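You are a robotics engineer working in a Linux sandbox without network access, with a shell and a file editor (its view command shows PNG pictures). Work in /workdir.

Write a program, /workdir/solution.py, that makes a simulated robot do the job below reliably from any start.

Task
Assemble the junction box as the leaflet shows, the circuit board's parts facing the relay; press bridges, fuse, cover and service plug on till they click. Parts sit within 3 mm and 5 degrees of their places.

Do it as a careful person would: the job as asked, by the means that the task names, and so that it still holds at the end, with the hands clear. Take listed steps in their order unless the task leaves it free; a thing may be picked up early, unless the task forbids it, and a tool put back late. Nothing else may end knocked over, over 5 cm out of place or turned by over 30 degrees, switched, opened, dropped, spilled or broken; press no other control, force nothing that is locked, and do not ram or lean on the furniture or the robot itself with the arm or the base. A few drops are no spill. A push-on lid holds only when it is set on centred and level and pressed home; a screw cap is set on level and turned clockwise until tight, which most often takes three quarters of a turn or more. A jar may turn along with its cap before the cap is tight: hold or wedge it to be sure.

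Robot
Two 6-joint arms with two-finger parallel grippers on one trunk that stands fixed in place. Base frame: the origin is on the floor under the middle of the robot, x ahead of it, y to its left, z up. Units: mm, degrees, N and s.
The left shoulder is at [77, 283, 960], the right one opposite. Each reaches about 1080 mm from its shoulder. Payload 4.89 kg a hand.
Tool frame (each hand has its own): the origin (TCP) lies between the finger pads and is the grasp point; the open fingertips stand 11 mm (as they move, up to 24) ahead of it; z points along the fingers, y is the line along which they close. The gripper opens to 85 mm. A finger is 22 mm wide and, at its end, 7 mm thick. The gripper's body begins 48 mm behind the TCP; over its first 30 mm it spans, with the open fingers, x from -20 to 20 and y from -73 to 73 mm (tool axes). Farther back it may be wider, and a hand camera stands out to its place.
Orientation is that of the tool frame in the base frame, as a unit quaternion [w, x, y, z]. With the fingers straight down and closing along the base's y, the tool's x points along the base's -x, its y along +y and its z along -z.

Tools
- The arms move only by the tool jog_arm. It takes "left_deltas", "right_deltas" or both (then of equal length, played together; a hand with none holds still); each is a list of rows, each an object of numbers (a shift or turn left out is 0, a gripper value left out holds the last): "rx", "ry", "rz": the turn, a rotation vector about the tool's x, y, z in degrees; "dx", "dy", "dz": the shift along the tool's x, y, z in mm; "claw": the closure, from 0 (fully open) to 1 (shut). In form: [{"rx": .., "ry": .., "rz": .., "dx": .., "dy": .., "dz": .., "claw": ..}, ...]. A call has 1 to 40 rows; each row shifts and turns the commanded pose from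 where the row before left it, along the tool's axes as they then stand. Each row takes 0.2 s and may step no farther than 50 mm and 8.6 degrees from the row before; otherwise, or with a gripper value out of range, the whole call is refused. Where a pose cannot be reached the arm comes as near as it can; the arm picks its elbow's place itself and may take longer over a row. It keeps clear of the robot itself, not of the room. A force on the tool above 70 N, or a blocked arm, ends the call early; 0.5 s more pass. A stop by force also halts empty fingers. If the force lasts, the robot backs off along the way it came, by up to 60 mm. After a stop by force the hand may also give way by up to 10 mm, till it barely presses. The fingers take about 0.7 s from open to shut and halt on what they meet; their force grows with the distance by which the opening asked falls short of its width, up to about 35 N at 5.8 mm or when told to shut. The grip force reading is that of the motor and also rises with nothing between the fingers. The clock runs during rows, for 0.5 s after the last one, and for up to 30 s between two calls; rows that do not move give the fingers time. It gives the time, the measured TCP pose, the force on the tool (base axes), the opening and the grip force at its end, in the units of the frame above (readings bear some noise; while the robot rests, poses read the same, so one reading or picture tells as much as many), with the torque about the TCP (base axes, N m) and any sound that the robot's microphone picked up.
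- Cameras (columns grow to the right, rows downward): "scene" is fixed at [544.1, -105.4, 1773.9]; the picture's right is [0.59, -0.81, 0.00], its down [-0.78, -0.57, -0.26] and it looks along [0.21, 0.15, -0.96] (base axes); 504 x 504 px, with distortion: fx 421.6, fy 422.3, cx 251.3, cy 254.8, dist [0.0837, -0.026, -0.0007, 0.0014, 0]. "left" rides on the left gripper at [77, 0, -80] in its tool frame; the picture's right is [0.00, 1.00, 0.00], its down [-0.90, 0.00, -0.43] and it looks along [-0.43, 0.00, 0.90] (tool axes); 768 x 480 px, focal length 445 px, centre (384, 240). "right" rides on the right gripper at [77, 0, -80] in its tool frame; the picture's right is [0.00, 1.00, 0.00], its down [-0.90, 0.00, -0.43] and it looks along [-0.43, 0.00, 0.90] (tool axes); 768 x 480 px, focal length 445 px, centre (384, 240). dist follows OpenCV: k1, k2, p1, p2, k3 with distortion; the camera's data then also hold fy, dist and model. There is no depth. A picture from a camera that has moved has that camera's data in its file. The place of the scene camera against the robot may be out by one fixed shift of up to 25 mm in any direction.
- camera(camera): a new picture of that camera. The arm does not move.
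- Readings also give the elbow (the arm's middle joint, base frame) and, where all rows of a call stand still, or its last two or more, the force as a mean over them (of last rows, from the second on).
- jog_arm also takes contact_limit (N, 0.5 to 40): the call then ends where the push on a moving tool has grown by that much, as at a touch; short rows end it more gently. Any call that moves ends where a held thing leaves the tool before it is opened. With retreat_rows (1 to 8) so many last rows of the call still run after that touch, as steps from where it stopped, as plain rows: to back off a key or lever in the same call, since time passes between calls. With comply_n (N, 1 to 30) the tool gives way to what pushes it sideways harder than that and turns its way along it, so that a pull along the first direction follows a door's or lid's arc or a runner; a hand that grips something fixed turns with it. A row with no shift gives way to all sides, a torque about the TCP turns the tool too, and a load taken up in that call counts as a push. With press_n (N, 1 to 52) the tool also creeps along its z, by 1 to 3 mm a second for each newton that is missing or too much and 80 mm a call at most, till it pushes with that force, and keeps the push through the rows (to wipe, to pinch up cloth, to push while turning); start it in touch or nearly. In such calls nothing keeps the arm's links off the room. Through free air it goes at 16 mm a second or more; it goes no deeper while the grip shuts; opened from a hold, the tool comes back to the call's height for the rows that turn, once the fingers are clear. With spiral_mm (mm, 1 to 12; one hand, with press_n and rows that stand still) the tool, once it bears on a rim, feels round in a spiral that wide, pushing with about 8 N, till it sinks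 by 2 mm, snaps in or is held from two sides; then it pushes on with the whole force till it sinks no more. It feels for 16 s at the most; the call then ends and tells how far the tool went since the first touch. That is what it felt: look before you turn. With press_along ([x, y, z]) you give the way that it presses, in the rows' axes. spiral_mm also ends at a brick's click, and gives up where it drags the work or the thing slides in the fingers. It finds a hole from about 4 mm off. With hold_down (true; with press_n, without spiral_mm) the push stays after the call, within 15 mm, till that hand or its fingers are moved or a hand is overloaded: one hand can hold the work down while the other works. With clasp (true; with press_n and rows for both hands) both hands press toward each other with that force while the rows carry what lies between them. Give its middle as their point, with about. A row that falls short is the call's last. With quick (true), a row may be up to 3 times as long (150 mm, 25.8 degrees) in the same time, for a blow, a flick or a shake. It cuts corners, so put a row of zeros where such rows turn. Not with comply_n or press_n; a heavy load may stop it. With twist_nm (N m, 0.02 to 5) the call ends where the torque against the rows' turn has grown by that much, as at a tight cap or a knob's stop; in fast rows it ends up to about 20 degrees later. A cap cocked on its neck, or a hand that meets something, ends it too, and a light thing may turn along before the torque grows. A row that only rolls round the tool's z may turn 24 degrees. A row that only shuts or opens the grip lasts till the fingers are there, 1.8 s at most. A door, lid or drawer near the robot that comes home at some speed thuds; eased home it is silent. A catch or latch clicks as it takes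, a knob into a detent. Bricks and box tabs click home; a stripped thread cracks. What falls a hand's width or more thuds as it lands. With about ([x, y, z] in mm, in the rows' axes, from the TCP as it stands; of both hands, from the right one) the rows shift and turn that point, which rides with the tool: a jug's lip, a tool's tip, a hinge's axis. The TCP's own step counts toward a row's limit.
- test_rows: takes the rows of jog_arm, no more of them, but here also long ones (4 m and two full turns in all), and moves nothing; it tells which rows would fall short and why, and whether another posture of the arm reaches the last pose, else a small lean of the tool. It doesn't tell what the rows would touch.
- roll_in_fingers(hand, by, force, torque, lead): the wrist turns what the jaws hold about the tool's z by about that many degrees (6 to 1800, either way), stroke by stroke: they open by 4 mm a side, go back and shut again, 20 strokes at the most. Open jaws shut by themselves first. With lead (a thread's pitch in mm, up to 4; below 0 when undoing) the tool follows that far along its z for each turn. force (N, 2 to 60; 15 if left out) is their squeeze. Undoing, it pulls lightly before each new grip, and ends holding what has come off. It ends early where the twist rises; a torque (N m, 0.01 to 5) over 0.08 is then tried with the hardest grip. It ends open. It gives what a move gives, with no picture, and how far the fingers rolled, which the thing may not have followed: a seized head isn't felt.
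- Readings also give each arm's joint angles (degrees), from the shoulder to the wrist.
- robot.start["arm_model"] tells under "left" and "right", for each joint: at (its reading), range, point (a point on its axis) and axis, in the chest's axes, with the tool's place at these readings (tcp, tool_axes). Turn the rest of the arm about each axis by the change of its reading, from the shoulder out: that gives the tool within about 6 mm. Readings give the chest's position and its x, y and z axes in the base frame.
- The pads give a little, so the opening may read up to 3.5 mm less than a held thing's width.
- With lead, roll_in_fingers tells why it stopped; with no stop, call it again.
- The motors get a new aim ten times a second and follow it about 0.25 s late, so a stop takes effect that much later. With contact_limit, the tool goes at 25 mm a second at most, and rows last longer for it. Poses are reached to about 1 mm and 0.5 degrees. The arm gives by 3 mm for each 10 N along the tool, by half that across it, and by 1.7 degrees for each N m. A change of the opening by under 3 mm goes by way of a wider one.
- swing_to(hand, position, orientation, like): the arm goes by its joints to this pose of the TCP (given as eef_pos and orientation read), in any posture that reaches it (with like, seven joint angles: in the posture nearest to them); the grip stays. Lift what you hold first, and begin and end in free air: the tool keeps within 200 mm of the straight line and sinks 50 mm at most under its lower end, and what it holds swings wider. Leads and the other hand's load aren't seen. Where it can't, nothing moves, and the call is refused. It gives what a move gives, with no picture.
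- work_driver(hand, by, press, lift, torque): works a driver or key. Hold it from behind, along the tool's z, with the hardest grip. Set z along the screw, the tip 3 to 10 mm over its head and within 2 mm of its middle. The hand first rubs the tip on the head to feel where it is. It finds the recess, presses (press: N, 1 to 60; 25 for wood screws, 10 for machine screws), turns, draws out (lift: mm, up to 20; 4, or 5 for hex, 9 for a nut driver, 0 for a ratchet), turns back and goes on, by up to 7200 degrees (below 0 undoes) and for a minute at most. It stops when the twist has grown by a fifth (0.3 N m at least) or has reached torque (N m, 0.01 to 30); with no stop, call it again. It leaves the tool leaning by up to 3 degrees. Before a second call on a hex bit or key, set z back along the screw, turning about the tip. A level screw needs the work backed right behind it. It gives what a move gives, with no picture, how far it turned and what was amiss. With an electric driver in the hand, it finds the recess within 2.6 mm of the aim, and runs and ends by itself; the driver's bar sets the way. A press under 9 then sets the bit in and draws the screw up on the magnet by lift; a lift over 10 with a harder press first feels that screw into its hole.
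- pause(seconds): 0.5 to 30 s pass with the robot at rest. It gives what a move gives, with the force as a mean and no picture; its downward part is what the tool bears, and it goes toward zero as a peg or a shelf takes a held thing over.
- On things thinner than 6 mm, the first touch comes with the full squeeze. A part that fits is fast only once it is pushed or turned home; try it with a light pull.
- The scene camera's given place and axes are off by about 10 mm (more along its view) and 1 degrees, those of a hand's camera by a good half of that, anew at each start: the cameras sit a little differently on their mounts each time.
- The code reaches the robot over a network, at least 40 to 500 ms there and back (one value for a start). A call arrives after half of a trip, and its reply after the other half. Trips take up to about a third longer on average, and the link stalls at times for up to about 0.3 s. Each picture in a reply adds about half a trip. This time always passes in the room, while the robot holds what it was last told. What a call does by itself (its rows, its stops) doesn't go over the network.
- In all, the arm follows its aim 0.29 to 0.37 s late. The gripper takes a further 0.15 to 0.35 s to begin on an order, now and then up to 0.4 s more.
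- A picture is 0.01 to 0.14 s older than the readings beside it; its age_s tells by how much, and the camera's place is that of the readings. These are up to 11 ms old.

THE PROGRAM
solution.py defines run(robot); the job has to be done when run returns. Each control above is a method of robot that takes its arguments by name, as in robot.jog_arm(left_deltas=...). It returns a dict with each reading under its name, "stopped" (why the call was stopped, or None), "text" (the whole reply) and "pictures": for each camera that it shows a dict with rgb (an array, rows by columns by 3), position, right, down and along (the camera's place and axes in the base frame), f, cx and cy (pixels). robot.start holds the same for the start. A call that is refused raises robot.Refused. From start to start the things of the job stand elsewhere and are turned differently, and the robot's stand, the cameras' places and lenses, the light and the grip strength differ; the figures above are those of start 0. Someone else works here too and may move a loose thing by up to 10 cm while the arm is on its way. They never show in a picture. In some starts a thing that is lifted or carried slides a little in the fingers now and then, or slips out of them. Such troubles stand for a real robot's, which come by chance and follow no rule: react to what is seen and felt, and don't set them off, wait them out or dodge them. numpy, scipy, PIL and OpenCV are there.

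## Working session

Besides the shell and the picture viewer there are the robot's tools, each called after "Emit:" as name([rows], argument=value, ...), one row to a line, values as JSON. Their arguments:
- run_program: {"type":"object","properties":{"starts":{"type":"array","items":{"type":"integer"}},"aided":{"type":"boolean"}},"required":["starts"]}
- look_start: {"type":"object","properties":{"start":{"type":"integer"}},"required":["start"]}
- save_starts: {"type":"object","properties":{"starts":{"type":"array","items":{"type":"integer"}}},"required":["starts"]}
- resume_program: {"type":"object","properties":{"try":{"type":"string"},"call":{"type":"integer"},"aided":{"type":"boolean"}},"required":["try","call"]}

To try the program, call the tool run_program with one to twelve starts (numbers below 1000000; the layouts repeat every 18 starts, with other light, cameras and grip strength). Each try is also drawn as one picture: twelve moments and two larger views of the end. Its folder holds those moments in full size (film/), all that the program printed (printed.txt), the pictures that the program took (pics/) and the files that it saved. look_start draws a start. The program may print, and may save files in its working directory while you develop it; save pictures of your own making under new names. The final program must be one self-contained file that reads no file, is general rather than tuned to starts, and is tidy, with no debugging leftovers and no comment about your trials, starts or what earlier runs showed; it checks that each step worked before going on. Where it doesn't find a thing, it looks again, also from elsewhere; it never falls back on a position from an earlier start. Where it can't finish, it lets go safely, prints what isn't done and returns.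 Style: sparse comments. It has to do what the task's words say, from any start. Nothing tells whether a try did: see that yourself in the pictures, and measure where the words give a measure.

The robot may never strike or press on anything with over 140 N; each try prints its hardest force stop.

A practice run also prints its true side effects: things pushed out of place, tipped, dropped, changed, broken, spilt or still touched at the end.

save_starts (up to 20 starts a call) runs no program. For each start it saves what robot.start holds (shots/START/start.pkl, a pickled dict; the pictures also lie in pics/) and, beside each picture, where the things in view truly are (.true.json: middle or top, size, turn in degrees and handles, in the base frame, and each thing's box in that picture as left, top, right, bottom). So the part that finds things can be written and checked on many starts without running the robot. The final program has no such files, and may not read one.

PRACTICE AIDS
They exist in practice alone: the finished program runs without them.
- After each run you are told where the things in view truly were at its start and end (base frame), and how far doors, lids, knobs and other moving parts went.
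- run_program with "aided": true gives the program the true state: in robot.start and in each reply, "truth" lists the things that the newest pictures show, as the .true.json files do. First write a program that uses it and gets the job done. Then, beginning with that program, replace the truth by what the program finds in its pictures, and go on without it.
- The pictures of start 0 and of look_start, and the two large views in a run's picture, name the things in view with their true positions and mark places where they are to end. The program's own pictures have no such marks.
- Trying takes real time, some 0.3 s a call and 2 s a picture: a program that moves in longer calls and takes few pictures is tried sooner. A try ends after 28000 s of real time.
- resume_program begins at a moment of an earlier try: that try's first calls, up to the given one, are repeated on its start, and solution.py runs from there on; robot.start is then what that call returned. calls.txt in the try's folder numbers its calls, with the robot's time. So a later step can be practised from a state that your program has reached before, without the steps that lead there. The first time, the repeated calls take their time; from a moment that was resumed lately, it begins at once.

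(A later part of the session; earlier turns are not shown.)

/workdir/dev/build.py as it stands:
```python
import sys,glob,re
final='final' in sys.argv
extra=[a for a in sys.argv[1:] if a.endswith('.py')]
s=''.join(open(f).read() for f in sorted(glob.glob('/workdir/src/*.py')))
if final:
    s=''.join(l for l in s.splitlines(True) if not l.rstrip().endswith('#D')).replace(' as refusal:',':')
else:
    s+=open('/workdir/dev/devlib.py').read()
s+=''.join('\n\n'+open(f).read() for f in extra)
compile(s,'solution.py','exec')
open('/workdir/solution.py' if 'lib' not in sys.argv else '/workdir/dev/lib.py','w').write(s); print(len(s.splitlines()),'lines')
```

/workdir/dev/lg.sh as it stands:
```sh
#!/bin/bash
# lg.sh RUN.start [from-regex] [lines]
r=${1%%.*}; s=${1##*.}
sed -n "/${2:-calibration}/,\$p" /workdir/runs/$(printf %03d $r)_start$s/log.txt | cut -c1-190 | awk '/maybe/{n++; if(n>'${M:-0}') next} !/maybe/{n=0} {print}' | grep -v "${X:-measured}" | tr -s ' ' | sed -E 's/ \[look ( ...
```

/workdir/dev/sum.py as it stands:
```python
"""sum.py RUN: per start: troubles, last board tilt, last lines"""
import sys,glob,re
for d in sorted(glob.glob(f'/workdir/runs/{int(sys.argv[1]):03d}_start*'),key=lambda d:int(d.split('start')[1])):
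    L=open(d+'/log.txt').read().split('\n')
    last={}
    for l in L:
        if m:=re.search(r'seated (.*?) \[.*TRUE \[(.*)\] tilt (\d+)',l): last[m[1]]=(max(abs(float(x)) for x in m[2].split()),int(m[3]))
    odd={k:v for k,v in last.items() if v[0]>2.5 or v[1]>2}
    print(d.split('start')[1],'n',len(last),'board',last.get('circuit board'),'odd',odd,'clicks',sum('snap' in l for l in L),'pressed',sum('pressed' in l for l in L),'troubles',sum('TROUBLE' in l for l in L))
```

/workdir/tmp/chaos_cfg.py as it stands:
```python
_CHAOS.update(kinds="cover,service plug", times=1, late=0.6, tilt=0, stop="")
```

```bash
cd /workdir && cat src/3_arm.py src/4_plan.py
```

```text
# ---------------------------------------------------------------- the arms

CAMERA = np.array([[0, -0.903, -0.43, 77], [1, 0, 0, 0], [0, -0.43, 0.903, -80], [0, 0, 0, 1]], float)
WIDEST = 85.0


def fingertip(gap):
    """How far the fingertips stand ahead of the TCP."""
    return 24.1 - 55 * (1 - np.sqrt(1 - ((gap / 2 - 5) / 58) ** 2))


def finger_boxes(gap):
    tip = fingertip(gap)
    return np.array([box(0, s * (gap / 2 + out), length, width, tip - back, tip - front) for s in SIDES
                     for out, length, width, back, front in ((3.5, 23.5, 9, 39, -1), (10.5, 16, 8, 40, 5), (16, 33, 36, 70, 37))])


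def hand_balls(gap):
    """Balls (x, y, z, radius) that cover the fingers, the gripper, its camera and the wrist."""
    finger = ([[x, 3.6, -back, 3.7] for x in (-7.5, 0, 7.5) for back in (3.6, 11, 19, 27)]
              + [[x, 10, -back, 3.7] for x in (-3.5, 3.5) for back in (9.5, 17, 25)]
              + [[-6, 9, -42, 10], [6, 9, -42, 10], [0, 26, -53, 10]])
    return np.array([[x, s * (gap / 2 + y), fingertip(gap) + z, radius] for s in SIDES for x, y, z, radius in finger]
                    + [[0, y, -67, 21] for y in (-53, -26, 0, 26, 53)]
                    + [[82, 0, -98, 30], [55, 0, -115, 16], [-42, 0, -103, 27],
                       [0, 0, -125, 40], [0, 0, -165, 42], [0, 0, -205, 46], [0, 0, -255, 62]])


def downward(yaw, tilt=0.0):
    """The tool pointing down, leaning by tilt away from its camera."""
    return pose(yaw=yaw, pitch=180 - tilt)


def aimed(target, yaw, tilt, reach):
    """The tool's pose at which its camera looks at a point from that far."""
    camera = downward(yaw, tilt) @ CAMERA
    return shifted(downward(yaw, tilt), *(target - camera[:3, 2] * reach - camera[:3, 3]))


def lean_and_yaw(T):
    axis = np.cross([0, 0, -1], T[:3, 2])
    lean = axis / max(norm(axis), 1e-9) * np.degrees(np.arctan2(norm(axis), -T[2, 2]))
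    return lean, yaw_of(screw([0, 0, 0, *-lean]) @ T @ downward(0))


@dataclass
class Load:
    kind: Kind
    T: np.ndarray           # in the tool's frame
    seen: np.ndarray        # the same, as the hand's camera makes it out
    gap: float              # of the fingers, when they took it
    opening: float          # to let go of it
    depth: float            # how far they then have to draw back
    dropped: bool = False
    doubtful: bool = False  # it is no longer held as it was taken, and how is not known
    mishaps: int = 0


class Arm:
    def __init__(self, robot, side, readings):
        self.robot, self.side, self.readings = robot, side, readings
        model = robot.start["arm_model"][side]
        points, axes = np.array(model["point"]), np.array(model["axis"])
        self.shoulder = points[0] + robot.start["chest position"]
        self.upper = norm(np.cross(points[3] - points[1], axes[1]))
        self.fore = norm(np.cross(points[4] - points[3], axes[1]))
        self.offset = (points[6] - points[0]) @ axes[1]
        self.wrist = abs((points[6] - points[5]) @ axes[5])
        self.length = (points[5] - model["tcp"]) @ UP
        self.outward = np.sign(self.shoulder[1])
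        self.rest = pose(420, 480 * self.outward, 1080) @ downward(0)
        self.picture = robot.start["pictures"][side]
        self.camera = inv(self.T) @ View(self.picture).given
        self.mount = np.eye(4)
        self.aim = self.T       # the commanded pose
        self.partner = None
        self.load = None
        self.clicked = False
        self.failures = Counter()   # of each grip

    @property
    def T(self):
        w, x, y, z = self.readings[self.side + "_orientation"]
        return shifted(screw([0, 0, 0, *Rotation.from_quat([x, y, z, w]).as_rotvec(degrees=True)]), *self.readings[self.side + "_eef_pos"])

    @property
    def gap(self):
        return float(np.clip(self.readings[self.side + "_finger_gap"], 0, WIDEST))

    @property
    def holding(self):
        return bool(self.load) and not self.load.dropped and self.gap > 0.7

    def joints(self, T):
        """For one tool pose or many: the wrist's first joint as seen from the shoulder, the way to it from the second, and ahead."""
        centre = T[..., :3, 3] - self.length * T[..., :3, 2] - self.shoulder
        heading = np.arctan2(centre[..., 1], centre[..., 0]) - np.arcsin(np.clip(self.offset / norm(centre[..., :2], axis=-1), -1, 1))
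        ahead = np.stack([np.cos(heading), np.sin(heading), 0 * heading], -1)
        link = unit(np.cross(T[..., :3, 2], np.cross(ahead, UP)))
        return centre + self.wrist * link - self.offset * np.cross(UP, ahead), link, ahead

    def posture(self, T):
        """The distance from shoulder to wrist, the last joint's angle and the arm's heading."""
        wrist, link, ahead = self.joints(T)
        roll = np.arctan2((link * T[..., :3, 1]).sum(-1), (link * T[..., :3, 0]).sum(-1))
        return norm(wrist, axis=-1), np.degrees(roll), np.degrees(np.arctan2(ahead[..., 1], ahead[..., 0]))

    def reaches(self, T, spare=0.0):
        stretch, roll, _ = self.posture(T)
        return (230 < stretch) & (stretch < self.upper + self.fore - 6 - spare) & (abs(roll) < 172 - spare / 2)

    def body(self, poses, gap=None):
        """Balls that cover hand, wrist and forearm at each pose: with that gap, else as the hand is, with its load."""
        poses, balls = np.asarray(poses), hand_balls(self.gap if gap is None else gap)
        if self.load and gap is None:
            balls = np.vstack([balls, np.pad(apply(self.load.T, self.load.kind.skin), ((0, 0), (0, 1)))])
        wrist, _, ahead = self.joints(poses)
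        stretch, aside = norm(wrist, axis=1, keepdims=True), np.cross(UP, ahead)
        bend = np.arccos(np.clip((self.fore ** 2 + stretch ** 2 - self.upper ** 2) / (2 * self.fore * stretch), -1, 1))
        forearm = np.sin(bend) * np.cross(unit(wrist), aside) - np.cos(bend) * unit(wrist)
        links = [wrist + share * self.offset * aside for share in (0, 0.5, 1)] + [wrist + far * forearm for far in (70, 140, 210)]
        centres = np.hstack([ride(poses, balls[:, :3]), np.stack(links, 1) + self.shoulder])
        radii = np.r_[balls[:, 3], 56, 48, 52, 45, 45, 45]
        return np.dstack([centres, np.tile(radii, (len(poses), 1))])

    def line(self, A, B, shares):
        """Poses between two, turning the way round that the last joint allows."""
        (lean_a, yaw_a), (lean_b, yaw_b) = lean_and_yaw(A), lean_and_yaw(B)
        swing = sum(self.posture(B)[1:]) - sum(self.posture(A)[1:])
        turn = swing + wrap(yaw_b - yaw_a - swing)
        shares = np.array(shares)[:, None]
        leans = Rotation.from_rotvec(lean_a + shares * (lean_b - lean_a), degrees=True)
        poses = np.tile(np.eye(4), (len(shares), 1, 1))
        poses[:, :3, :3] = (leans * Rotation.from_rotvec((yaw_a + shares * turn) * UP, degrees=True)).as_matrix()
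        poses[:, :3, 3] = A[:3, 3] + shares * (B[:3, 3] - A[:3, 3])
        return poses @ downward(0)

    def steps(self, A, B, shift, turn):
        """How many steps of this size the line takes."""
        poses = self.line(A, B, np.linspace(0, 1, 5))
        return max(apart(A, B)[0] / shift, sum(apart(*pair)[1] for pair in zip(poses, poses[1:])) / turn)

    def hear(self, reply):
        self.readings.update(reply)
        self.clicked |= "snap" in str(reply.get("heard"))
        if self.load and "left the tool" in str(reply["stopped"]):
            self.load.dropped = True
        return reply

    def call(self, rows, **options):
        return self.hear(self.robot.jog_arm(**{self.side + "_deltas": rows}, **options))

    def follow(self, poses, **options):
        """Runs through the poses; gives the reply of the last call."""
        while True:
            rows = []
            for T in poses[:40]:
                step, self.aim = inv(self.aim) @ T, T
                rows.append(dict(zip(("dx", "dy", "dz", "rx", "ry", "rz"), map(float, [*step[:3, 3], *turn_of(step)]))))
            reply, poses = self.call(rows, **options), poses[40:]
            if reply["stopped"] or apart(self.aim, self.T)[0] > 15:
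                self.aim = self.T
                return reply
            if not len(poses):
                return reply

    def travel(self, waypoints, speed=42.0):
        """With a load, it stops at a light touch."""
        poses, start = [], self.aim
        for goal in waypoints:
            count = int(self.steps(start, goal, min(speed, 20) if self.load else speed, 7.5) + 3)
            pace = np.minimum(np.minimum(np.arange(count) + 1, (count - np.arange(count)) * 0.9), 3)
            poses.extend(self.line(start, goal, np.cumsum(pace) / pace.sum()))
            start = goal
        reply = self.follow(poses + 3 * [start], **({"contact_limit": 3} if self.load else {}))
        if self.load and not self.holding:
            raise Trouble(f"the {self.load.kind.name} slipped out")
        if reply["stopped"] or apart(start, self.T)[0] > 15:
            log("   stopped", (reply["stopped"] or "")[:80], self.force, self.gap, brief(inv(start) @ self.T))  #D
            raise Trouble(f"the {self.side} arm was stopped on its way")

    def settle(self, goal):
        """A short move in free air that ends free of the drift that relative rows gather."""
        if apart(self.aim, goal)[0] > 12:
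            self.travel([goal], 20)
        x, y, z, w = Rotation.from_matrix(goal[:3, :3]).as_quat().tolist()
        try:
            reply = self.hear(self.robot.swing_to(hand=self.side, position=goal[:3, 3].tolist(), orientation=[w, x, y, z],
                                                  like=self.readings[self.side + "_joint angles"]))
            self.aim = self.T if reply["stopped"] else goal
        except self.robot.Refused as refusal:
            log("swing refused", refusal)  #D
            self.aim = self.T
            reply = self.creep(goal, 3)
        if reply["stopped"]:
            log("   stopped", reply["stopped"], self.force, self.gap)  #D
            raise Trouble(f"the {self.side} arm was stopped on its way")

    def creep(self, goal, step, limit=None):
        """A slow straight move; with limit it ends at a touch of that force."""
        start, count = self.aim, int(self.steps(self.aim, goal, step, 2.0)) + 1
        reply = self.follow(self.line(start, goal, np.arange(1, count + 1) / count), **({"contact_limit": limit} if limit else {}))
        if "on the row's line" in (reply["stopped"] or ""):
            way = goal[:3, 3] - start[:3, 3]
            self.aim, = self.line(start, goal, [(self.T[:3, 3] - start[:3, 3]) @ way / max(way @ way, 1e-6)])
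        return reply

    def open_to(self, gap):
        return self.call([{"claw": float(np.clip(1 - gap / WIDEST, 0, 1))}])

    def view(self, T=None):
        """The last picture; with T, placed as if the tool had stood there."""
        view = View(self.picture, self.mount)
        if T is not None:
            view.T = T @ self.camera @ self.mount
        view.tool = view.T @ inv(self.camera @ self.mount)
        view.blockers = [(finger_boxes(self.gap), view.tool)]
        return view

    def look(self):
        reply = self.robot.camera(camera=self.side)
        _STATE["truth"] = reply.get("truth") or []  #D
        self.picture = reply["pictures"][self.side]
        keep(self, self.view())  #D
        return self.view()


# ---------------------------------------------------------------- what stands on the bench

SMALL = (CONTACTOR, BRIDGE, FUSE, RESISTOR, RELAY, PLUG, HOLDER)
REACH = np.array([330.0, -750.0]), np.array([1200.0, 750.0])
BENCH_GUESS = 740.0


def between(balls, others):
    """The room between each of many balls and a set of others."""
    return (cdist(balls[:, :3], others[:, :3]) - others[:, 3]).min(1) - balls[:, 3]


class Bench:
    """The things seen so far, and the room that they leave."""

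    def __init__(self):
        self.floor = BENCH_GUESS
        self.outline = None     # corners of its top, anticlockwise
        self.base = None
        self.loose = []
        self.fitted = {}        # seat: the Thing in it
        self.board_is_out = False

    @property
    def things(self):
        return [thing for thing in (self.base, *self.fitted.values(), *self.loose) if thing]

    def move_base(self, T):
        for thing in self.fitted.values():
            thing.T = T @ inv(self.base.T) @ thing.T
        self.base.T = T

    def shapes(self, but=()):
        """What can hide other things; the cover is clear."""
        return [(thing.kind.boxes, thing.T) for thing in self.things if thing not in but and thing.kind is not COVER]

    def all_of(self, kind):
        return sorted((thing for thing in self.loose if thing.kind is kind), key=lambda thing: -thing.score)

    def inland(self, points):
        """How far points lie inside the bench's edge."""
        inward = unit(np.roll(self.outline, -1, 0) - self.outline)[:, ::-1] * [-1, 1]
        return ((points[..., None, :2] - self.outline) * inward).sum(-1).min(-1)

    def stands(self, thing):
        return thing.T[2, 2] > 0.9999 and abs(thing.T[2, 3] - self.floor) < 1

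    def gaps(self, balls, but=()):
        """The room between each ball and the things, as far as that is small."""
        centres, radii = balls[:, :3], balls[:, 3]
        gaps = np.full(len(balls), np.inf)
        for thing in self.things:
            if thing not in but:
                points = apply(thing.T, thing.kind.points)
                near = np.flatnonzero(centres[:, 2] - radii < points[:, 2].max() + 35)
                for k in (0, 1):
                    near = near[abs(centres[near, k] - thing.middle[k]) - radii[near] < abs(points[:, k] - thing.middle[k]).max() + 35]
                if len(near):
                    gaps[near] = np.minimum(gaps[near], distance(thing.kind.boxes, apply(inv(thing.T), centres[near])) - thing.blur)
        return gaps - radii

    def rooms(self, arm, poses, gap=None, but=()):
        """For each pose of an arm, the least room between it and anything else."""
        balls = arm.body(poses, gap).reshape(-1, 4)
        gaps = np.minimum(self.gaps(balls, but), balls[:, 2] - balls[:, 3] - self.floor)
        if arm.partner.load:
            gaps = np.minimum(gaps, between(balls, arm.partner.body([arm.partner.aim], arm.partner.gap)[0]))
        return gaps.reshape(len(poses), -1).min(1)

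    def wanted(self):
        """The kinds that still have to be somewhere on the bench, once for each part."""
        return [HOLDER if seat.kind is BOARD and not self.board_is_out else seat.kind for seat in SEATS if seat not in self.fitted]

    def has_all(self, kind):
        return sum(thing.score > 0.7 for thing in self.all_of(kind)) >= self.wanted().count(kind)

    def refresh(self, views, near, span):
        """Follows standing things that may have been nudged."""
        for thing in self.loose:
            if self.stands(thing) and thing.kind is not LEAFLET and norm(thing.middle[:2] - near) < span:
                T, share = fit(views, thing.kind, thing.T, thing.T, [4, 4, 0, 0, 0, 3], self.shapes([thing]))
< truncated lines 311-316 >
... is old.kind and norm(new.middle - old.middle) < min(old.kind.radius, 30)]
            if again:
                new = again[0]
                seen.remove(new)
                if new.score > old.score - 0.15:
                    flip = new.kind.symmetric and apart(old.T, new.T)[1] > 90
                    old.T = new.T @ pose(yaw=180 * flip)
                old.score = max(old.score, new.score)
            elif ((low + 40 < old.middle[:2]) & (old.middle[:2] < high - 40)).all() \
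                    and view.sees(apply(old.T, old.kind.points), 12, self.shapes([old])).all():
                old.score -= 0.25
        self.loose = [thing for thing in self.loose if thing.score > 0.3] + seen
        for kind in kinds:
            for thing in self.all_of(kind)[self.wanted().count(kind):]:
                if thing.score < 0.7:
                    self.loose.remove(thing)

    def note_large(self, view):
        """Notes the leaflet and the cover; gives what looks like the base."""
        leaflets = self.all_of(LEAFLET) + spot_leaflet(view, self.floor, *REACH)
        self.loose = [thing for thing in self.loose if thing.kind is not LEAFLET] + sorted(leaflets, key=lambda thing: -thing.score)[:1]
        hidden = [hull for thing in self.all_of(LEAFLET) for hull in hulls(thing, 10)]
        if COVER in self.wanted():
            self.note(view, spot_cover(view, self.floor, *REACH, hidden), [COVER], *REACH)
        return spot_base(view, self.floor, *REACH, hidden)

    def note_small(self, view, low, high):
        kinds = [kind for kind in SMALL if kind in self.wanted()]
        hidden = [hull for thing in self.things if thing.kind not in SMALL or not self.stands(thing) for hull in hulls(thing, 3)]
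        seen = spot_parts(view, kinds, self.floor, low, high, hidden)
        self.note(view, [thing for thing in seen if self.inland(thing.middle) > -10], kinds, low, high)

    def note_near(self, view, at):
        if COVER in self.wanted() and all(map(self.stands, self.all_of(COVER))):
            self.note(view, spot_cover(view, self.floor, at - 320, at + 320), [COVER], at - 320, at + 320)
        self.note_small(view, at - 190, at + 190)


# ---------------------------------------------------------------- ways through the room

def route(bench, arm, goal):
    """Waypoints to the goal that keep clear of things and within reach; a load is carried low and over the bench."""
    start, margin = arm.aim, 18.0 if arm.load else 30.0
    low, high = sorted((start[2, 3], goal[2, 3]))
    tightest = bench.rooms(arm, [start, goal]).min()

    def tolls(poses):
        room = bench.rooms(arm, poses)
        toll = 1 + (np.maximum(margin - room, 0) / 2.5) ** 2
        if arm.load:
            toll += (poses[:, 2, 3] - low) / 30 + (np.maximum(arm.load.kind.radius + 60 - bench.inland(poses[:, :3, 3]), 0) / 20) ** 2
        free = arm.reaches(poses) | (norm(poses[:, :3, 3] - start[:3, 3], axis=1) < 2)
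        return np.where(free & (room > min(4, tightest - 1)), toll, np.inf)

    def straight(A, B):
        steps = arm.steps(A, B, 8, 4)
        return 8 * steps * tolls(arm.line(A, B, (np.arange(int(steps) + 1) + 0.5) / int(steps + 1))).mean()

    if straight(start, goal) <= 9 * arm.steps(start, goal, 8, 4):
        return [goal]

    # A lattice of poses: along the straight line, on many levels, and drawn in toward the shoulder.
    steps = arm.steps(start, goal, 14, 7)
    line = arm.line(start, goal, np.linspace(0, 1, int(steps) + 2))
    levels = np.unique(np.r_[np.arange(low, max(high + 40, bench.floor + 250), 12), high])
    inward = unit((arm.shoulder - line[:, :3, 3]) * [1, 1, 0])
    for pulls in (np.arange(0, 50, 16), np.arange(0, 300, 16)):
        nodes = np.tile(line[:, None, None], (1, len(levels), len(pulls), 1, 1))
        nodes[..., :3, 3] += pulls[:, None] * inward[:, None, None]
        nodes[..., 2, 3] = levels[:, None]
        toll = np.concatenate([tolls(layer.reshape(-1, 4, 4)) for layer in nodes])
        index = np.arange(len(toll)).reshape(nodes.shape[:3])
        nodes, padded = nodes.reshape(-1, 4, 4), np.pad(index, 1, "edge")
        edges = []
        for step in product((1, 2), (0, 1, 2), (0, 1, 2)):
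            a, b = index.ravel(), padded[tuple(slice(k, k + n) for k, n in zip(step, index.shape))].ravel()
            edges.append(a * len(toll) + b)
        a, b = np.divmod(np.unique(edges), len(toll))
        along = (a // index[0].size != b // index[0].size) * 14 * steps / (len(line) - 1)
        weights = (np.maximum(norm(nodes[a, :3, 3] - nodes[b, :3, 3], axis=1), along) + 0.01) * (toll[a] + toll[b]) / 2
        first, last = (index[k, levels.searchsorted(T[2, 3]), 0] for k, T in ((0, start), (-1, goal)))
        spent, before = dijkstra(coo_matrix((weights, (a, b)), (len(toll),) * 2), indices=first, return_predecessors=True)
        if np.isfinite(spent[last]):
            break
    else:
        raise Trouble(f"there is no free way for the {arm.side} arm")

    path = [last]
    while path[0] != first:
        path.insert(0, before[path[0]])
    waypoints = []
    while len(path) > 1:
        skip = next(k for k in range(len(path) - 1, 0, -1)
                    if k == 1 or straight(nodes[path[0]], nodes[path[k]]) < 1.08 * (spent[path[k]] - spent[path[0]]) + 5)
        path = path[skip:]
        waypoints.append(nodes[path[0]])
    return waypoints


# ---------------------------------------------------------------- ways to hold a part

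@dataclass(eq=False)
class Grip:
    T: np.ndarray           # the tool's pose on the part
    width: float
    cost: float
    depth: float            # how far the fingertips pass the part's nearest point
    rest: np.ndarray        # how the part is set down from this grip
    hands_over: bool = False

    def balls(self, play=0.0):
        """The hand, in the part's frame."""
        balls = hand_balls(self.width + play)
        return np.c_[apply(self.T, balls[:, :3]), balls[:, 3]]


@cache
def grips(kind):
    found = []

    def add(frame, tilt, width, past, cost, lands=0):
        """The fingers close along the frame's y; the face that lies at the tilt lands is on top when the part is set down."""
        for turned in (frame, frame @ pose(yaw=180)):
            T, rest = turned @ downward(0, tilt) @ pose(z=past - fingertip(width)), pose(pitch=lands) @ inv(turned)
            rest = np.eye(4) if rest[2, 2] > 0.9 else shifted(rest, z=-apply(rest, kind.points)[:, 2].min())
            grip = Grip(T, width, cost, fingertip(width) - apply(inv(T), kind.points)[:, 2].min(), rest)
            low = (apply(rest, grip.balls()[:, :3])[:, 2] - grip.balls()[:, 3]).min()
            grip.rest = shifted(rest, z=max(2.5 - low, 0))
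            if low > (-12 if kind is BOARD else 2):
                found.append(grip)

    for (rank, (turn, width, y, foot, top)), tilt in product(enumerate(kind.grips), range(-56, 57, 8)):
        tip = foot + 11 * abs(np.sin(np.radians(tilt)))
        for x in (0, 16, -16) if kind is BOARD else (0,):
            add(pose(x, y, (tip + top) / 2, turn), tilt, width, (top - tip) / 2 / np.cos(np.radians(tilt)), abs(tilt) + 2 * (tilt < 0) + 25 * rank + abs(x))
    if kind is BOARD:
        # For a board that lies flat: by its connector, or by two edges where they are raised; or by any edge that stands up.
        (length, _, height), tops = kind.size, [grip.balls(18) for grip in found if grip.cost < 35]
        for z in (20, 25):
            add(pose(-16, -0.8, z, roll=90) @ pose(yaw=90), 0, 22, -1.3, 80 + z)
        for side, lean, past, way in product(SIDES, (0, 20, -20), (6, 3.5), (0, 1, -1)):
            cost = 122 + abs(lean) / 2 - 2 * past
            add(pose(0, 0, height / 2 + 12 * way, 90), 90 * side + lean, length, past, cost + 8 * abs(way), 90 * side)
            add(pose(20 * way, 0, height / 2, pitch=90) @ pose(yaw=90), 90 * side + lean, height, past, cost + 10, 90 * side)
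        for pitch, edge in ((90, length), (-90, length), (180, height)):
            add(pose(z=height / 2, pitch=pitch) @ pose(z=edge / 2), 0, 1.6, 15, 150)
        for grip in found:
            grip.hands_over = grip.width > 10 and sum(between(top, grip.balls()).min() > 7 for top in tops) > 3
    elif kind is not COVER:
        # For a part on its side or on its head: grips that turn it a quarter upward, and ones that only move it into the open.
        for axis, side, past in product((0, 1), SIDES, (7, 3, 0, -2.5)):
            if past > 0 or axis or kind is not FUSE:
                for tilt, lands, cost in ((45, 0, 75), (57, 0, 79), (135, 90, 105), (147, 90, 109), (90, 90, 150), (110, 90, 170), (170, 180, 160)):
                    add(pose(*kind.middle, 90 - 90 * axis), side * tilt, kind.size[axis], past, cost - 3 * past, side * lands)
        for turn, tilt, past in product(range(0, 360, 90), (0, 20, -20), (7, 3, -2.5)):
            add(pose(*kind.middle, turn, roll=90), tilt, kind.size[2], past, 145 + abs(tilt) - 3 * past)
    return sorted(found, key=lambda grip: grip.cost)


@dataclass
class Plan:
    thing: Thing
    arm: Arm
    grip: Grip
    opening: float
    cost: float
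    seated: np.ndarray = None       # the part's pose on the base, if it goes straight there
    staged: np.ndarray = None       # else its pose on the bench; with neither it goes to the other hand


def takes(bench, arm, grip, T, thing=None):
    """The opening with which the arm can take a part at T or let go of it there, if any."""
    tool = T @ grip.T
    if tool[2, 2] < -0.5 and arm.reaches(np.array([tool, shifted(tool, z=25), tool @ pose(z=-grip.depth - 22)]), 2).all():
        poses = [tool @ pose(z=-back) for back in (0, 10, 25, 45, 70)]
        if bench.rooms(arm, poses[:1], grip.width, [thing])[0] > 2:
            for play in (18, 12, 7):
                if bench.rooms(arm, poses, min(grip.width + play, WIDEST), [thing]).min() > 2:
                    return min(grip.width + play, WIDEST)
    return None


def direct_plans(bench, arms, thing, T, seat, most):
    """Ways to take a part at T and seat it, with grips that cost at most so much."""
    for arm, grip in product(arms, grips(seat.kind)):
        if grip.cost <= most and (opening := takes(bench, arm, grip, T, thing)):
            for goal in [seat.T @ pose(yaw=turn) for turn in ((0, 180) if seat.kind.symmetric else (0,))]:
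                if takes(bench, arm, grip, bench.base.T @ goal, thing):
                    stretch, roll, _ = arm.posture(np.array([T, bench.base.T @ goal]) @ grip.T)
                    strain = np.maximum(stretch - 700, 0).sum() / 15 + (abs(roll).sum() + np.ptp(roll)) / 60 + (grip.width + 18 - opening) / 2
                    yield Plan(thing, arm, grip, opening, grip.cost + strain + 5 * arm.failures[grip] ** 2, seated=goal)


def free_places(bench, arm, grip, thing):
    """Poses on the bench at which the arm can set a part down, the handiest first."""
    places = np.array([[x, y, bench.floor + 20] for x, y in product(range(480, 961, 30), range(-510, 511, 30))])
    places = places[bench.inland(places) > max(thing.kind.radius, 85)]
    places = places[bench.gaps(np.pad(places, ((0, 0), (0, 1)), constant_values=thing.kind.radius), [thing]) > 29]
    for place in sorted(places, key=lambda place: norm(place - thing.middle) + 0.7 * norm(place - bench.base.middle))[:90:2]:
        goals = [pose(*place[:2], bench.floor, yaw_of(thing.T) + turn) @ grip.rest for turn in range(0, 360, 45)]
        yield from (goal for goal in sorted(goals, key=lambda goal: apart(goal, thing.T)[1]) if takes(bench, arm, grip, goal, thing))


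def make_plan(bench, arms, thing, seat):
    """Straight to the seat if an arm can do that, else by way of the bench or of the other hand."""
    plans = list(direct_plans(bench, arms, thing, thing.T, seat, 50 if seat.kind in (BOARD, COVER) else 18))
    if plans and (seat.kind is not COVER or bench.stands(thing)):
        return min(plans, key=lambda plan: plan.cost)
    picks = [Plan(thing, arm, grip, opening, grip.cost + 50 + 5 * arm.failures[grip] ** 2) for grip, arm in product(grips(thing.kind), arms)
             if (opening := takes(bench, arm, grip, thing.T, thing))]
    if offers := [plan for plan in picks if plan.grip.hands_over]:
        return min(offers, key=lambda plan: plan.cost + norm(plan.arm.shoulder - thing.middle) / 10 + 20 * plan.grip.T[2, 0])

    def then_cost(T):
        if T[2, 2] > 0.9 and thing.kind is not BOARD:
            return min((then.cost for then in direct_plans(bench, arms, thing, T, seat, 10)), default=np.inf)
        if thing.kind is BOARD and abs(T[2, 1]) < 0.5:
            return 0
        upward = [grip for grip in grips(thing.kind) if grip.hands_over or grip.rest[2, 2] > T[2, 2] + 0.5]
        return 0 if any(takes(bench, arm, grip, T, thing) for grip, arm in product(upward, arms)) else np.inf

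    def needless_lean(plan):
        return norm(lean_and_yaw(thing.T @ plan.grip.T)[0]) * (plan.grip.rest[2, 2] < thing.T[2, 2] + 0.5)

    for plan in sorted(picks, key=lambda plan: plan.cost + needless_lean(plan))[:8]:
        least = np.inf
        for tried, place in enumerate(free_places(bench, plan.arm, plan.grip, thing)):
            if (cost := then_cost(place)) < least:
                plan.staged, least = place, cost
            if least < 12 + tried / 4:
                break
        if plan.staged is not None:
            return plan
    return None


def meeting(bench, giver, seat):
    """A pose at which a hand can offer the board to the other one, low and near and not over the base."""
    held, options = giver.load.T, []
    side = np.sign(held[2, 1])
    for x, y, lean, turn, spin in product(range(520, 901, 60), range(-350, 351, 70), (30, 15), (0, 30, 60, -30), (0, 15, -15)):
        heading = giver.posture(pose(x, y, bench.floor) @ downward(0))[2] - turn * giver.outward
        for z in (85, 115, 150):
            T = pose(x, y, bench.floor + z, heading - 90 * side, roll=-lean * side) @ pose(pitch=spin) @ pose(*-BOARD.middle) @ inv(held)
            over_base = max(200 - norm(bench.base.middle[:2] - [x, y]), 0)
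            options.append((apart(T, giver.aim)[0] + abs(y) / 2 + 3 * z + 3 * abs(spin) - lean + 2 * abs(turn - 30) + 2 * over_base, T))
    tools = np.array([T for _, T in sorted(options, key=lambda option: option[0])])
    tools = tools[giver.reaches(tools, 4) & giver.reaches(tools @ pose(z=-50)) & (bench.inland(tools[:, :3, 3]) > 110)]
    for tool in tools[np.minimum(bench.rooms(giver, tools), bench.rooms(giver, tools @ pose(z=-50))) > 16]:
        offered = giver.body([tool], giver.gap)[0]
        for plan in direct_plans(bench, [giver.partner], None, tool @ held, seat, 35):
            taking = giver.partner.body([tool @ held @ plan.grip.T @ pose(z=-back) for back in (0, 30, 60)], plan.opening)
            if between(taking.reshape(-1, 4), offered).min() > 6:
                return tool
    raise Trouble("there is no place for the hands to meet")
```

```bash
cd /workdir && python3 dev/build.py dev/chaos.py
```

```text
2202 lines
```

Emit:
run_program(starts=[112,113,114,115], aided=true)

```text
start 112: the program ran to its end; ended at 2387 s after 827 calls; force stops 0; side effects: none; picture: runs/031_start112/film.png
truly, at the start (base frame, mm): junction box base middle [810.0, 118.0, 775.0], turned -93.0 degrees; black contactor middle [783.0, -278.0, 766.0], turned 145.0 degrees; black contactor middle [942.0, -30.0, 766.0], turned 93.0 degrees; blue relay middle [741.0, -177.0, 757.0], turned -89.0 degrees; gold resistor middle [801.0, -349.0, 754.0], turned -28.0 degrees; green circuit board middle [927.0, 321.0, 771.0], turned -52.0 degrees; white fuse middle [810.0, -92.0, 755.0], turned 109.0 degrees; copper bridge middle [910.0, -188.0, 749.0], turned 108.0 degrees; copper bridge middle [706.0, -108.0, 749.0], turned -145.0 degrees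; clear cover middle [721.0, 425.0, 783.0], turned -98.0 degrees; orange service plug middle [626.0, 184.0, 765.0], turned 91.0 degrees; board holder middle [931.0, 324.0, 748.0], turned -52.0 degrees
truly, at the end (base frame, mm): junction box base middle [810.0, 118.0, 775.0], turned -93.0 degrees; black contactor middle [849.0, 191.0, 774.0], turned 87.0 degrees; black contactor middle [840.0, 41.0, 774.0], turned 87.0 degrees; blue relay middle [765.0, 113.0, 765.0], turned -93.0 degrees; gold resistor middle [762.0, 47.0, 762.0], turned 87.0 degrees; green circuit board middle [801.0, 118.0, 775.0], turned -93.0 degrees; white fuse middle [770.0, 191.0, 775.0], turned 87.0 degrees; copper bridge middle [842.0, 71.0, 800.0], turned 87.0 degrees; copper bridge middle [847.0, 162.0, 800.0], turned -94.0 degrees; clear cover middle [810.0, 118.0, 792.0], turned -93.0 degrees; orange service plug middle [998.0, 116.0, 758.0], turned 80.0 degrees
Mishap: the bridge is not where it was
Mishap: the bridge slipped out
Mishap: the fuse is not where it was
Mishap: the cover slipped out
Mishap: dropped on purpose
Mishap: the service plug can't be gripped where it lies
Mishap: the service plug can't be gripped where it lies
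solution.py:823: UserWarning: Gimbal lock detected. Setting third angle to zero since it is not possible to uniquely determine all angles.
  thing = self.best(guesses)
Mishap: the service plug can't be gripped where it lies
Mishap: the service plug can't be gripped where it lies
Mishap: no service plug was found
Mishap: the service plug can't be gripped where it lies
Mishap: no service plug was found
Mishap: the service plug can't be gripped where it lies
Mishap: the service plug can't be gripped where it lies
Mishap: the service plug can't be gripped where it lies
Mishap: the service plug can't be gripped where it lies
Mishap: the service plug can't be gripped where it lies
Not done: service plug

start 113: the program ran to its end; ended at 1532 s after 532 calls; force stops 0; side effects: none; picture: runs/031_start113/film.png
truly, at the start (base frame, mm): junction box base middle [710.0, 45.0, 775.0], turned -93.0 degrees; black contactor middle [562.0, 51.0, 766.0], turned 73.0 degrees; black contactor middle [843.0, 178.0, 766.0], turned -17.0 degrees; blue relay middle [644.0, -225.0, 757.0], turned 124.0 degrees; gold resistor middle [669.0, -304.0, 754.0], turned 176.0 degrees; green circuit board middle [873.0, 302.0, 771.0], turned -103.0 degrees; white fuse middle [563.0, 144.0, 755.0], turned -88.0 degrees; copper bridge middle [560.0, -180.0, 749.0], turned 149.0 degrees; copper bridge middle [564.0, -90.0, 749.0], turned 97.0 degrees; clear cover middle [751.0, 378.0, 783.0], turned -90.0 degrees; orange service plug middle [581.0, 394.0, 765.0], turned -179.0 degrees
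truly, at the end (base frame, mm): junction box base middle [710.0, 46.0, 775.0], turned -93.0 degrees; black contactor middle [749.0, 119.0, 774.0], turned 87.0 degrees; black contactor middle [741.0, -31.0, 774.0], turned -93.0 degrees; blue relay middle [665.0, 40.0, 765.0], turned 87.0 degrees; gold resistor middle [662.0, -26.0, 762.0], turned -93.0 degrees; green circuit board middle [701.0, 47.0, 775.0], turned -93.0 degrees; white fuse middle [670.0, 118.0, 775.0], turned -93.0 degrees; copper bridge middle [742.0, -2.0, 800.0], turned 87.0 degrees; copper bridge middle [747.0, 89.0, 800.0], turned 87.0 degrees; clear cover middle [710.0, 46.0, 792.0], turned -93.0 degrees; orange service plug middle [745.0, 44.0, 815.0], turned -93.0 degrees
Mishap: dropped on purpose
Mishap: the circuit board is not in its seat
Mishap: the circuit board can't be gripped where it lies
Mishap: the circuit board can't be gripped where it lies
Mishap: dropped on purpose
Mishap: the service plug slipped out
Mishap: the service plug slipped out
The junction box is assembled.

start 114: the program ran to its end; ended at 1026 s after 334 calls; force stops 0; side effects: none; picture: runs/031_start114/film.png
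truly, at the start (base frame, mm): junction box base middle [700.0, 109.0, 775.0], turned 175.0 degrees; black contactor middle [495.0, 113.0, 766.0], turned -174.0 degrees; black contactor middle [633.0, -124.0, 766.0], turned 5.0 degrees; blue relay middle [553.0, -14.0, 757.0], turned -158.0 degrees; gold resistor middle [541.0, -183.0, 754.0], turned -88.0 degrees; green circuit board middle [789.0, 265.0, 771.0], turned -88.0 degrees; white fuse middle [762.0, -79.0, 755.0], turned -43.0 degrees; copper bridge middle [566.0, -71.0, 749.0], turned -4.0 degrees; copper bridge middle [730.0, -197.0, 749.0], turned 118.0 degrees; clear cover middle [625.0, 389.0, 783.0], turned 59.0 degrees; orange service plug middle [802.0, 484.0, 765.0], turned -107.0 degrees; board holder middle [794.0, 266.0, 748.0], turned -88.0 degrees
truly, at the end (base frame, mm): junction box base middle [701.0, 109.0, 775.0], turned 174.0 degrees; black contactor middle [772.0, 68.0, 774.0], turned 174.0 degrees; black contactor middle [623.0, 82.0, 774.0], turned -5.0 degrees; blue relay middle [697.0, 154.0, 765.0], turned 174.0 degrees; gold resistor middle [630.0, 161.0, 762.0], turned -6.0 degrees; green circuit board middle [701.0, 119.0, 775.0], turned 174.0 degrees; white fuse middle [775.0, 147.0, 775.0], turned -6.0 degrees; copper bridge middle [742.0, 70.0, 800.0], turned -6.0 degrees; copper bridge middle [652.0, 79.0, 800.0], turned 174.0 degrees; clear cover middle [701.0, 109.0, 792.0], turned 174.0 degrees; orange service plug middle [697.0, 75.0, 815.0], turned 175.0 degrees
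Mishap: dropped on purpose
Mishap: dropped on purpose
The junction box is assembled.

start 115: the program ran to its end; ended at 1092 s after 364 calls; force stops 0; side effects: none; picture: runs/031_start115/film.png
truly, at the start (base frame, mm): junction box base middle [625.0, 50.0, 775.0], turned -90.0 degrees; black contactor middle [602.0, -282.0, 766.0], turned 12.0 degrees; black contactor middle [756.0, -115.0, 766.0], turned 18.0 degrees; blue relay middle [532.0, -175.0, 757.0], turned -69.0 degrees; gold resistor middle [796.0, 63.0, 754.0], turned 53.0 degrees; green circuit board middle [730.0, 339.0, 771.0], turned -80.0 degrees; white fuse middle [513.0, -263.0, 755.0], turned -101.0 degrees; copper bridge middle [686.0, -321.0, 749.0], turned 165.0 degrees; copper bridge middle [645.0, -160.0, 749.0], turned -111.0 degrees; clear cover middle [557.0, 362.0, 783.0], turned -74.0 degrees; orange service plug middle [470.0, 39.0, 765.0], turned 88.0 degrees; board holder middle [734.0, 340.0, 748.0], turned -80.0 degrees; leaflet middle [954.0, 97.0, 873.0], turned -92.0 degrees
truly, at the end (base frame, mm): junction box base middle [626.0, 47.0, 775.0], turned -90.0 degrees; black contactor middle [662.0, 122.0, 774.0], turned 90.0 degrees; black contactor middle [662.0, -28.0, 774.0], turned 90.0 degrees; blue relay middle [583.0, 39.0, 765.0], turned -90.0 degrees; gold resistor middle [583.0, -28.0, 762.0], turned 90.0 degrees; green circuit board middle [617.0, 47.0, 775.0], turned -90.0 degrees; white fuse middle [582.0, 117.0, 775.0], turned -90.0 degrees; copper bridge middle [662.0, 2.0, 800.0], turned -90.0 degrees; copper bridge middle [661.0, 93.0, 800.0], turned -90.0 degrees; clear cover middle [626.0, 47.0, 792.0], turned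 -90.0 degrees; orange service plug middle [661.0, 47.0, 815.0], turned 90.0 degrees
Mishap: dropped on purpose
Mishap: dropped on purpose
The junction box is assembled.
```

View /workdir/runs/031_start112/film.png

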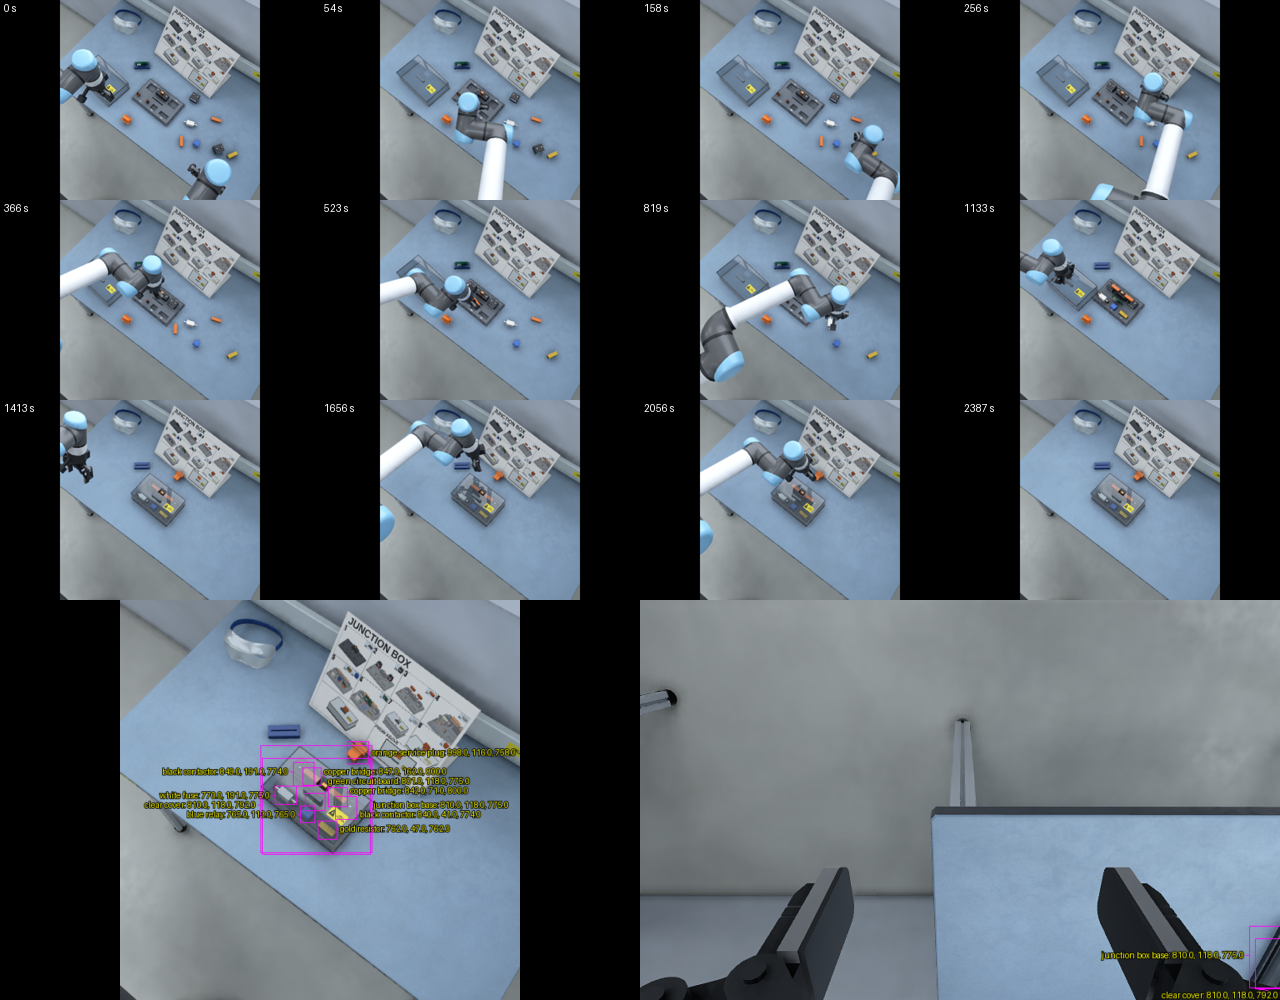

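```bash
cd /workdir && python3 dev/sum.py 031; dev/lg.sh 031.112 'CHAOS|made out|TROUBLE|slipped' 40 | cut -c1-220; dev/lg.sh 031.113 'CHAOS|made out|TROUBLE|seated circuit' 40 | cut -c1-220
```

```text
112 n 9 board (1.6, 1) odd {} clicks 4 pressed 0 troubles 17
113 n 10 board (1.3, 1) odd {} clicks 5 pressed 0 troubles 7
114 n 10 board (1.3, 3) odd {'circuit board': (1.3, 3)} clicks 5 pressed 0 troubles 2
115 n 10 board (0.7, 1) odd {} clicks 5 pressed 0 troubles 2sed: can't read /workdir/runs/025_start112/log.txt: No such file or directory
sed: can't read /workdir/runs/025_start113/log.txt: No such file or directory
```

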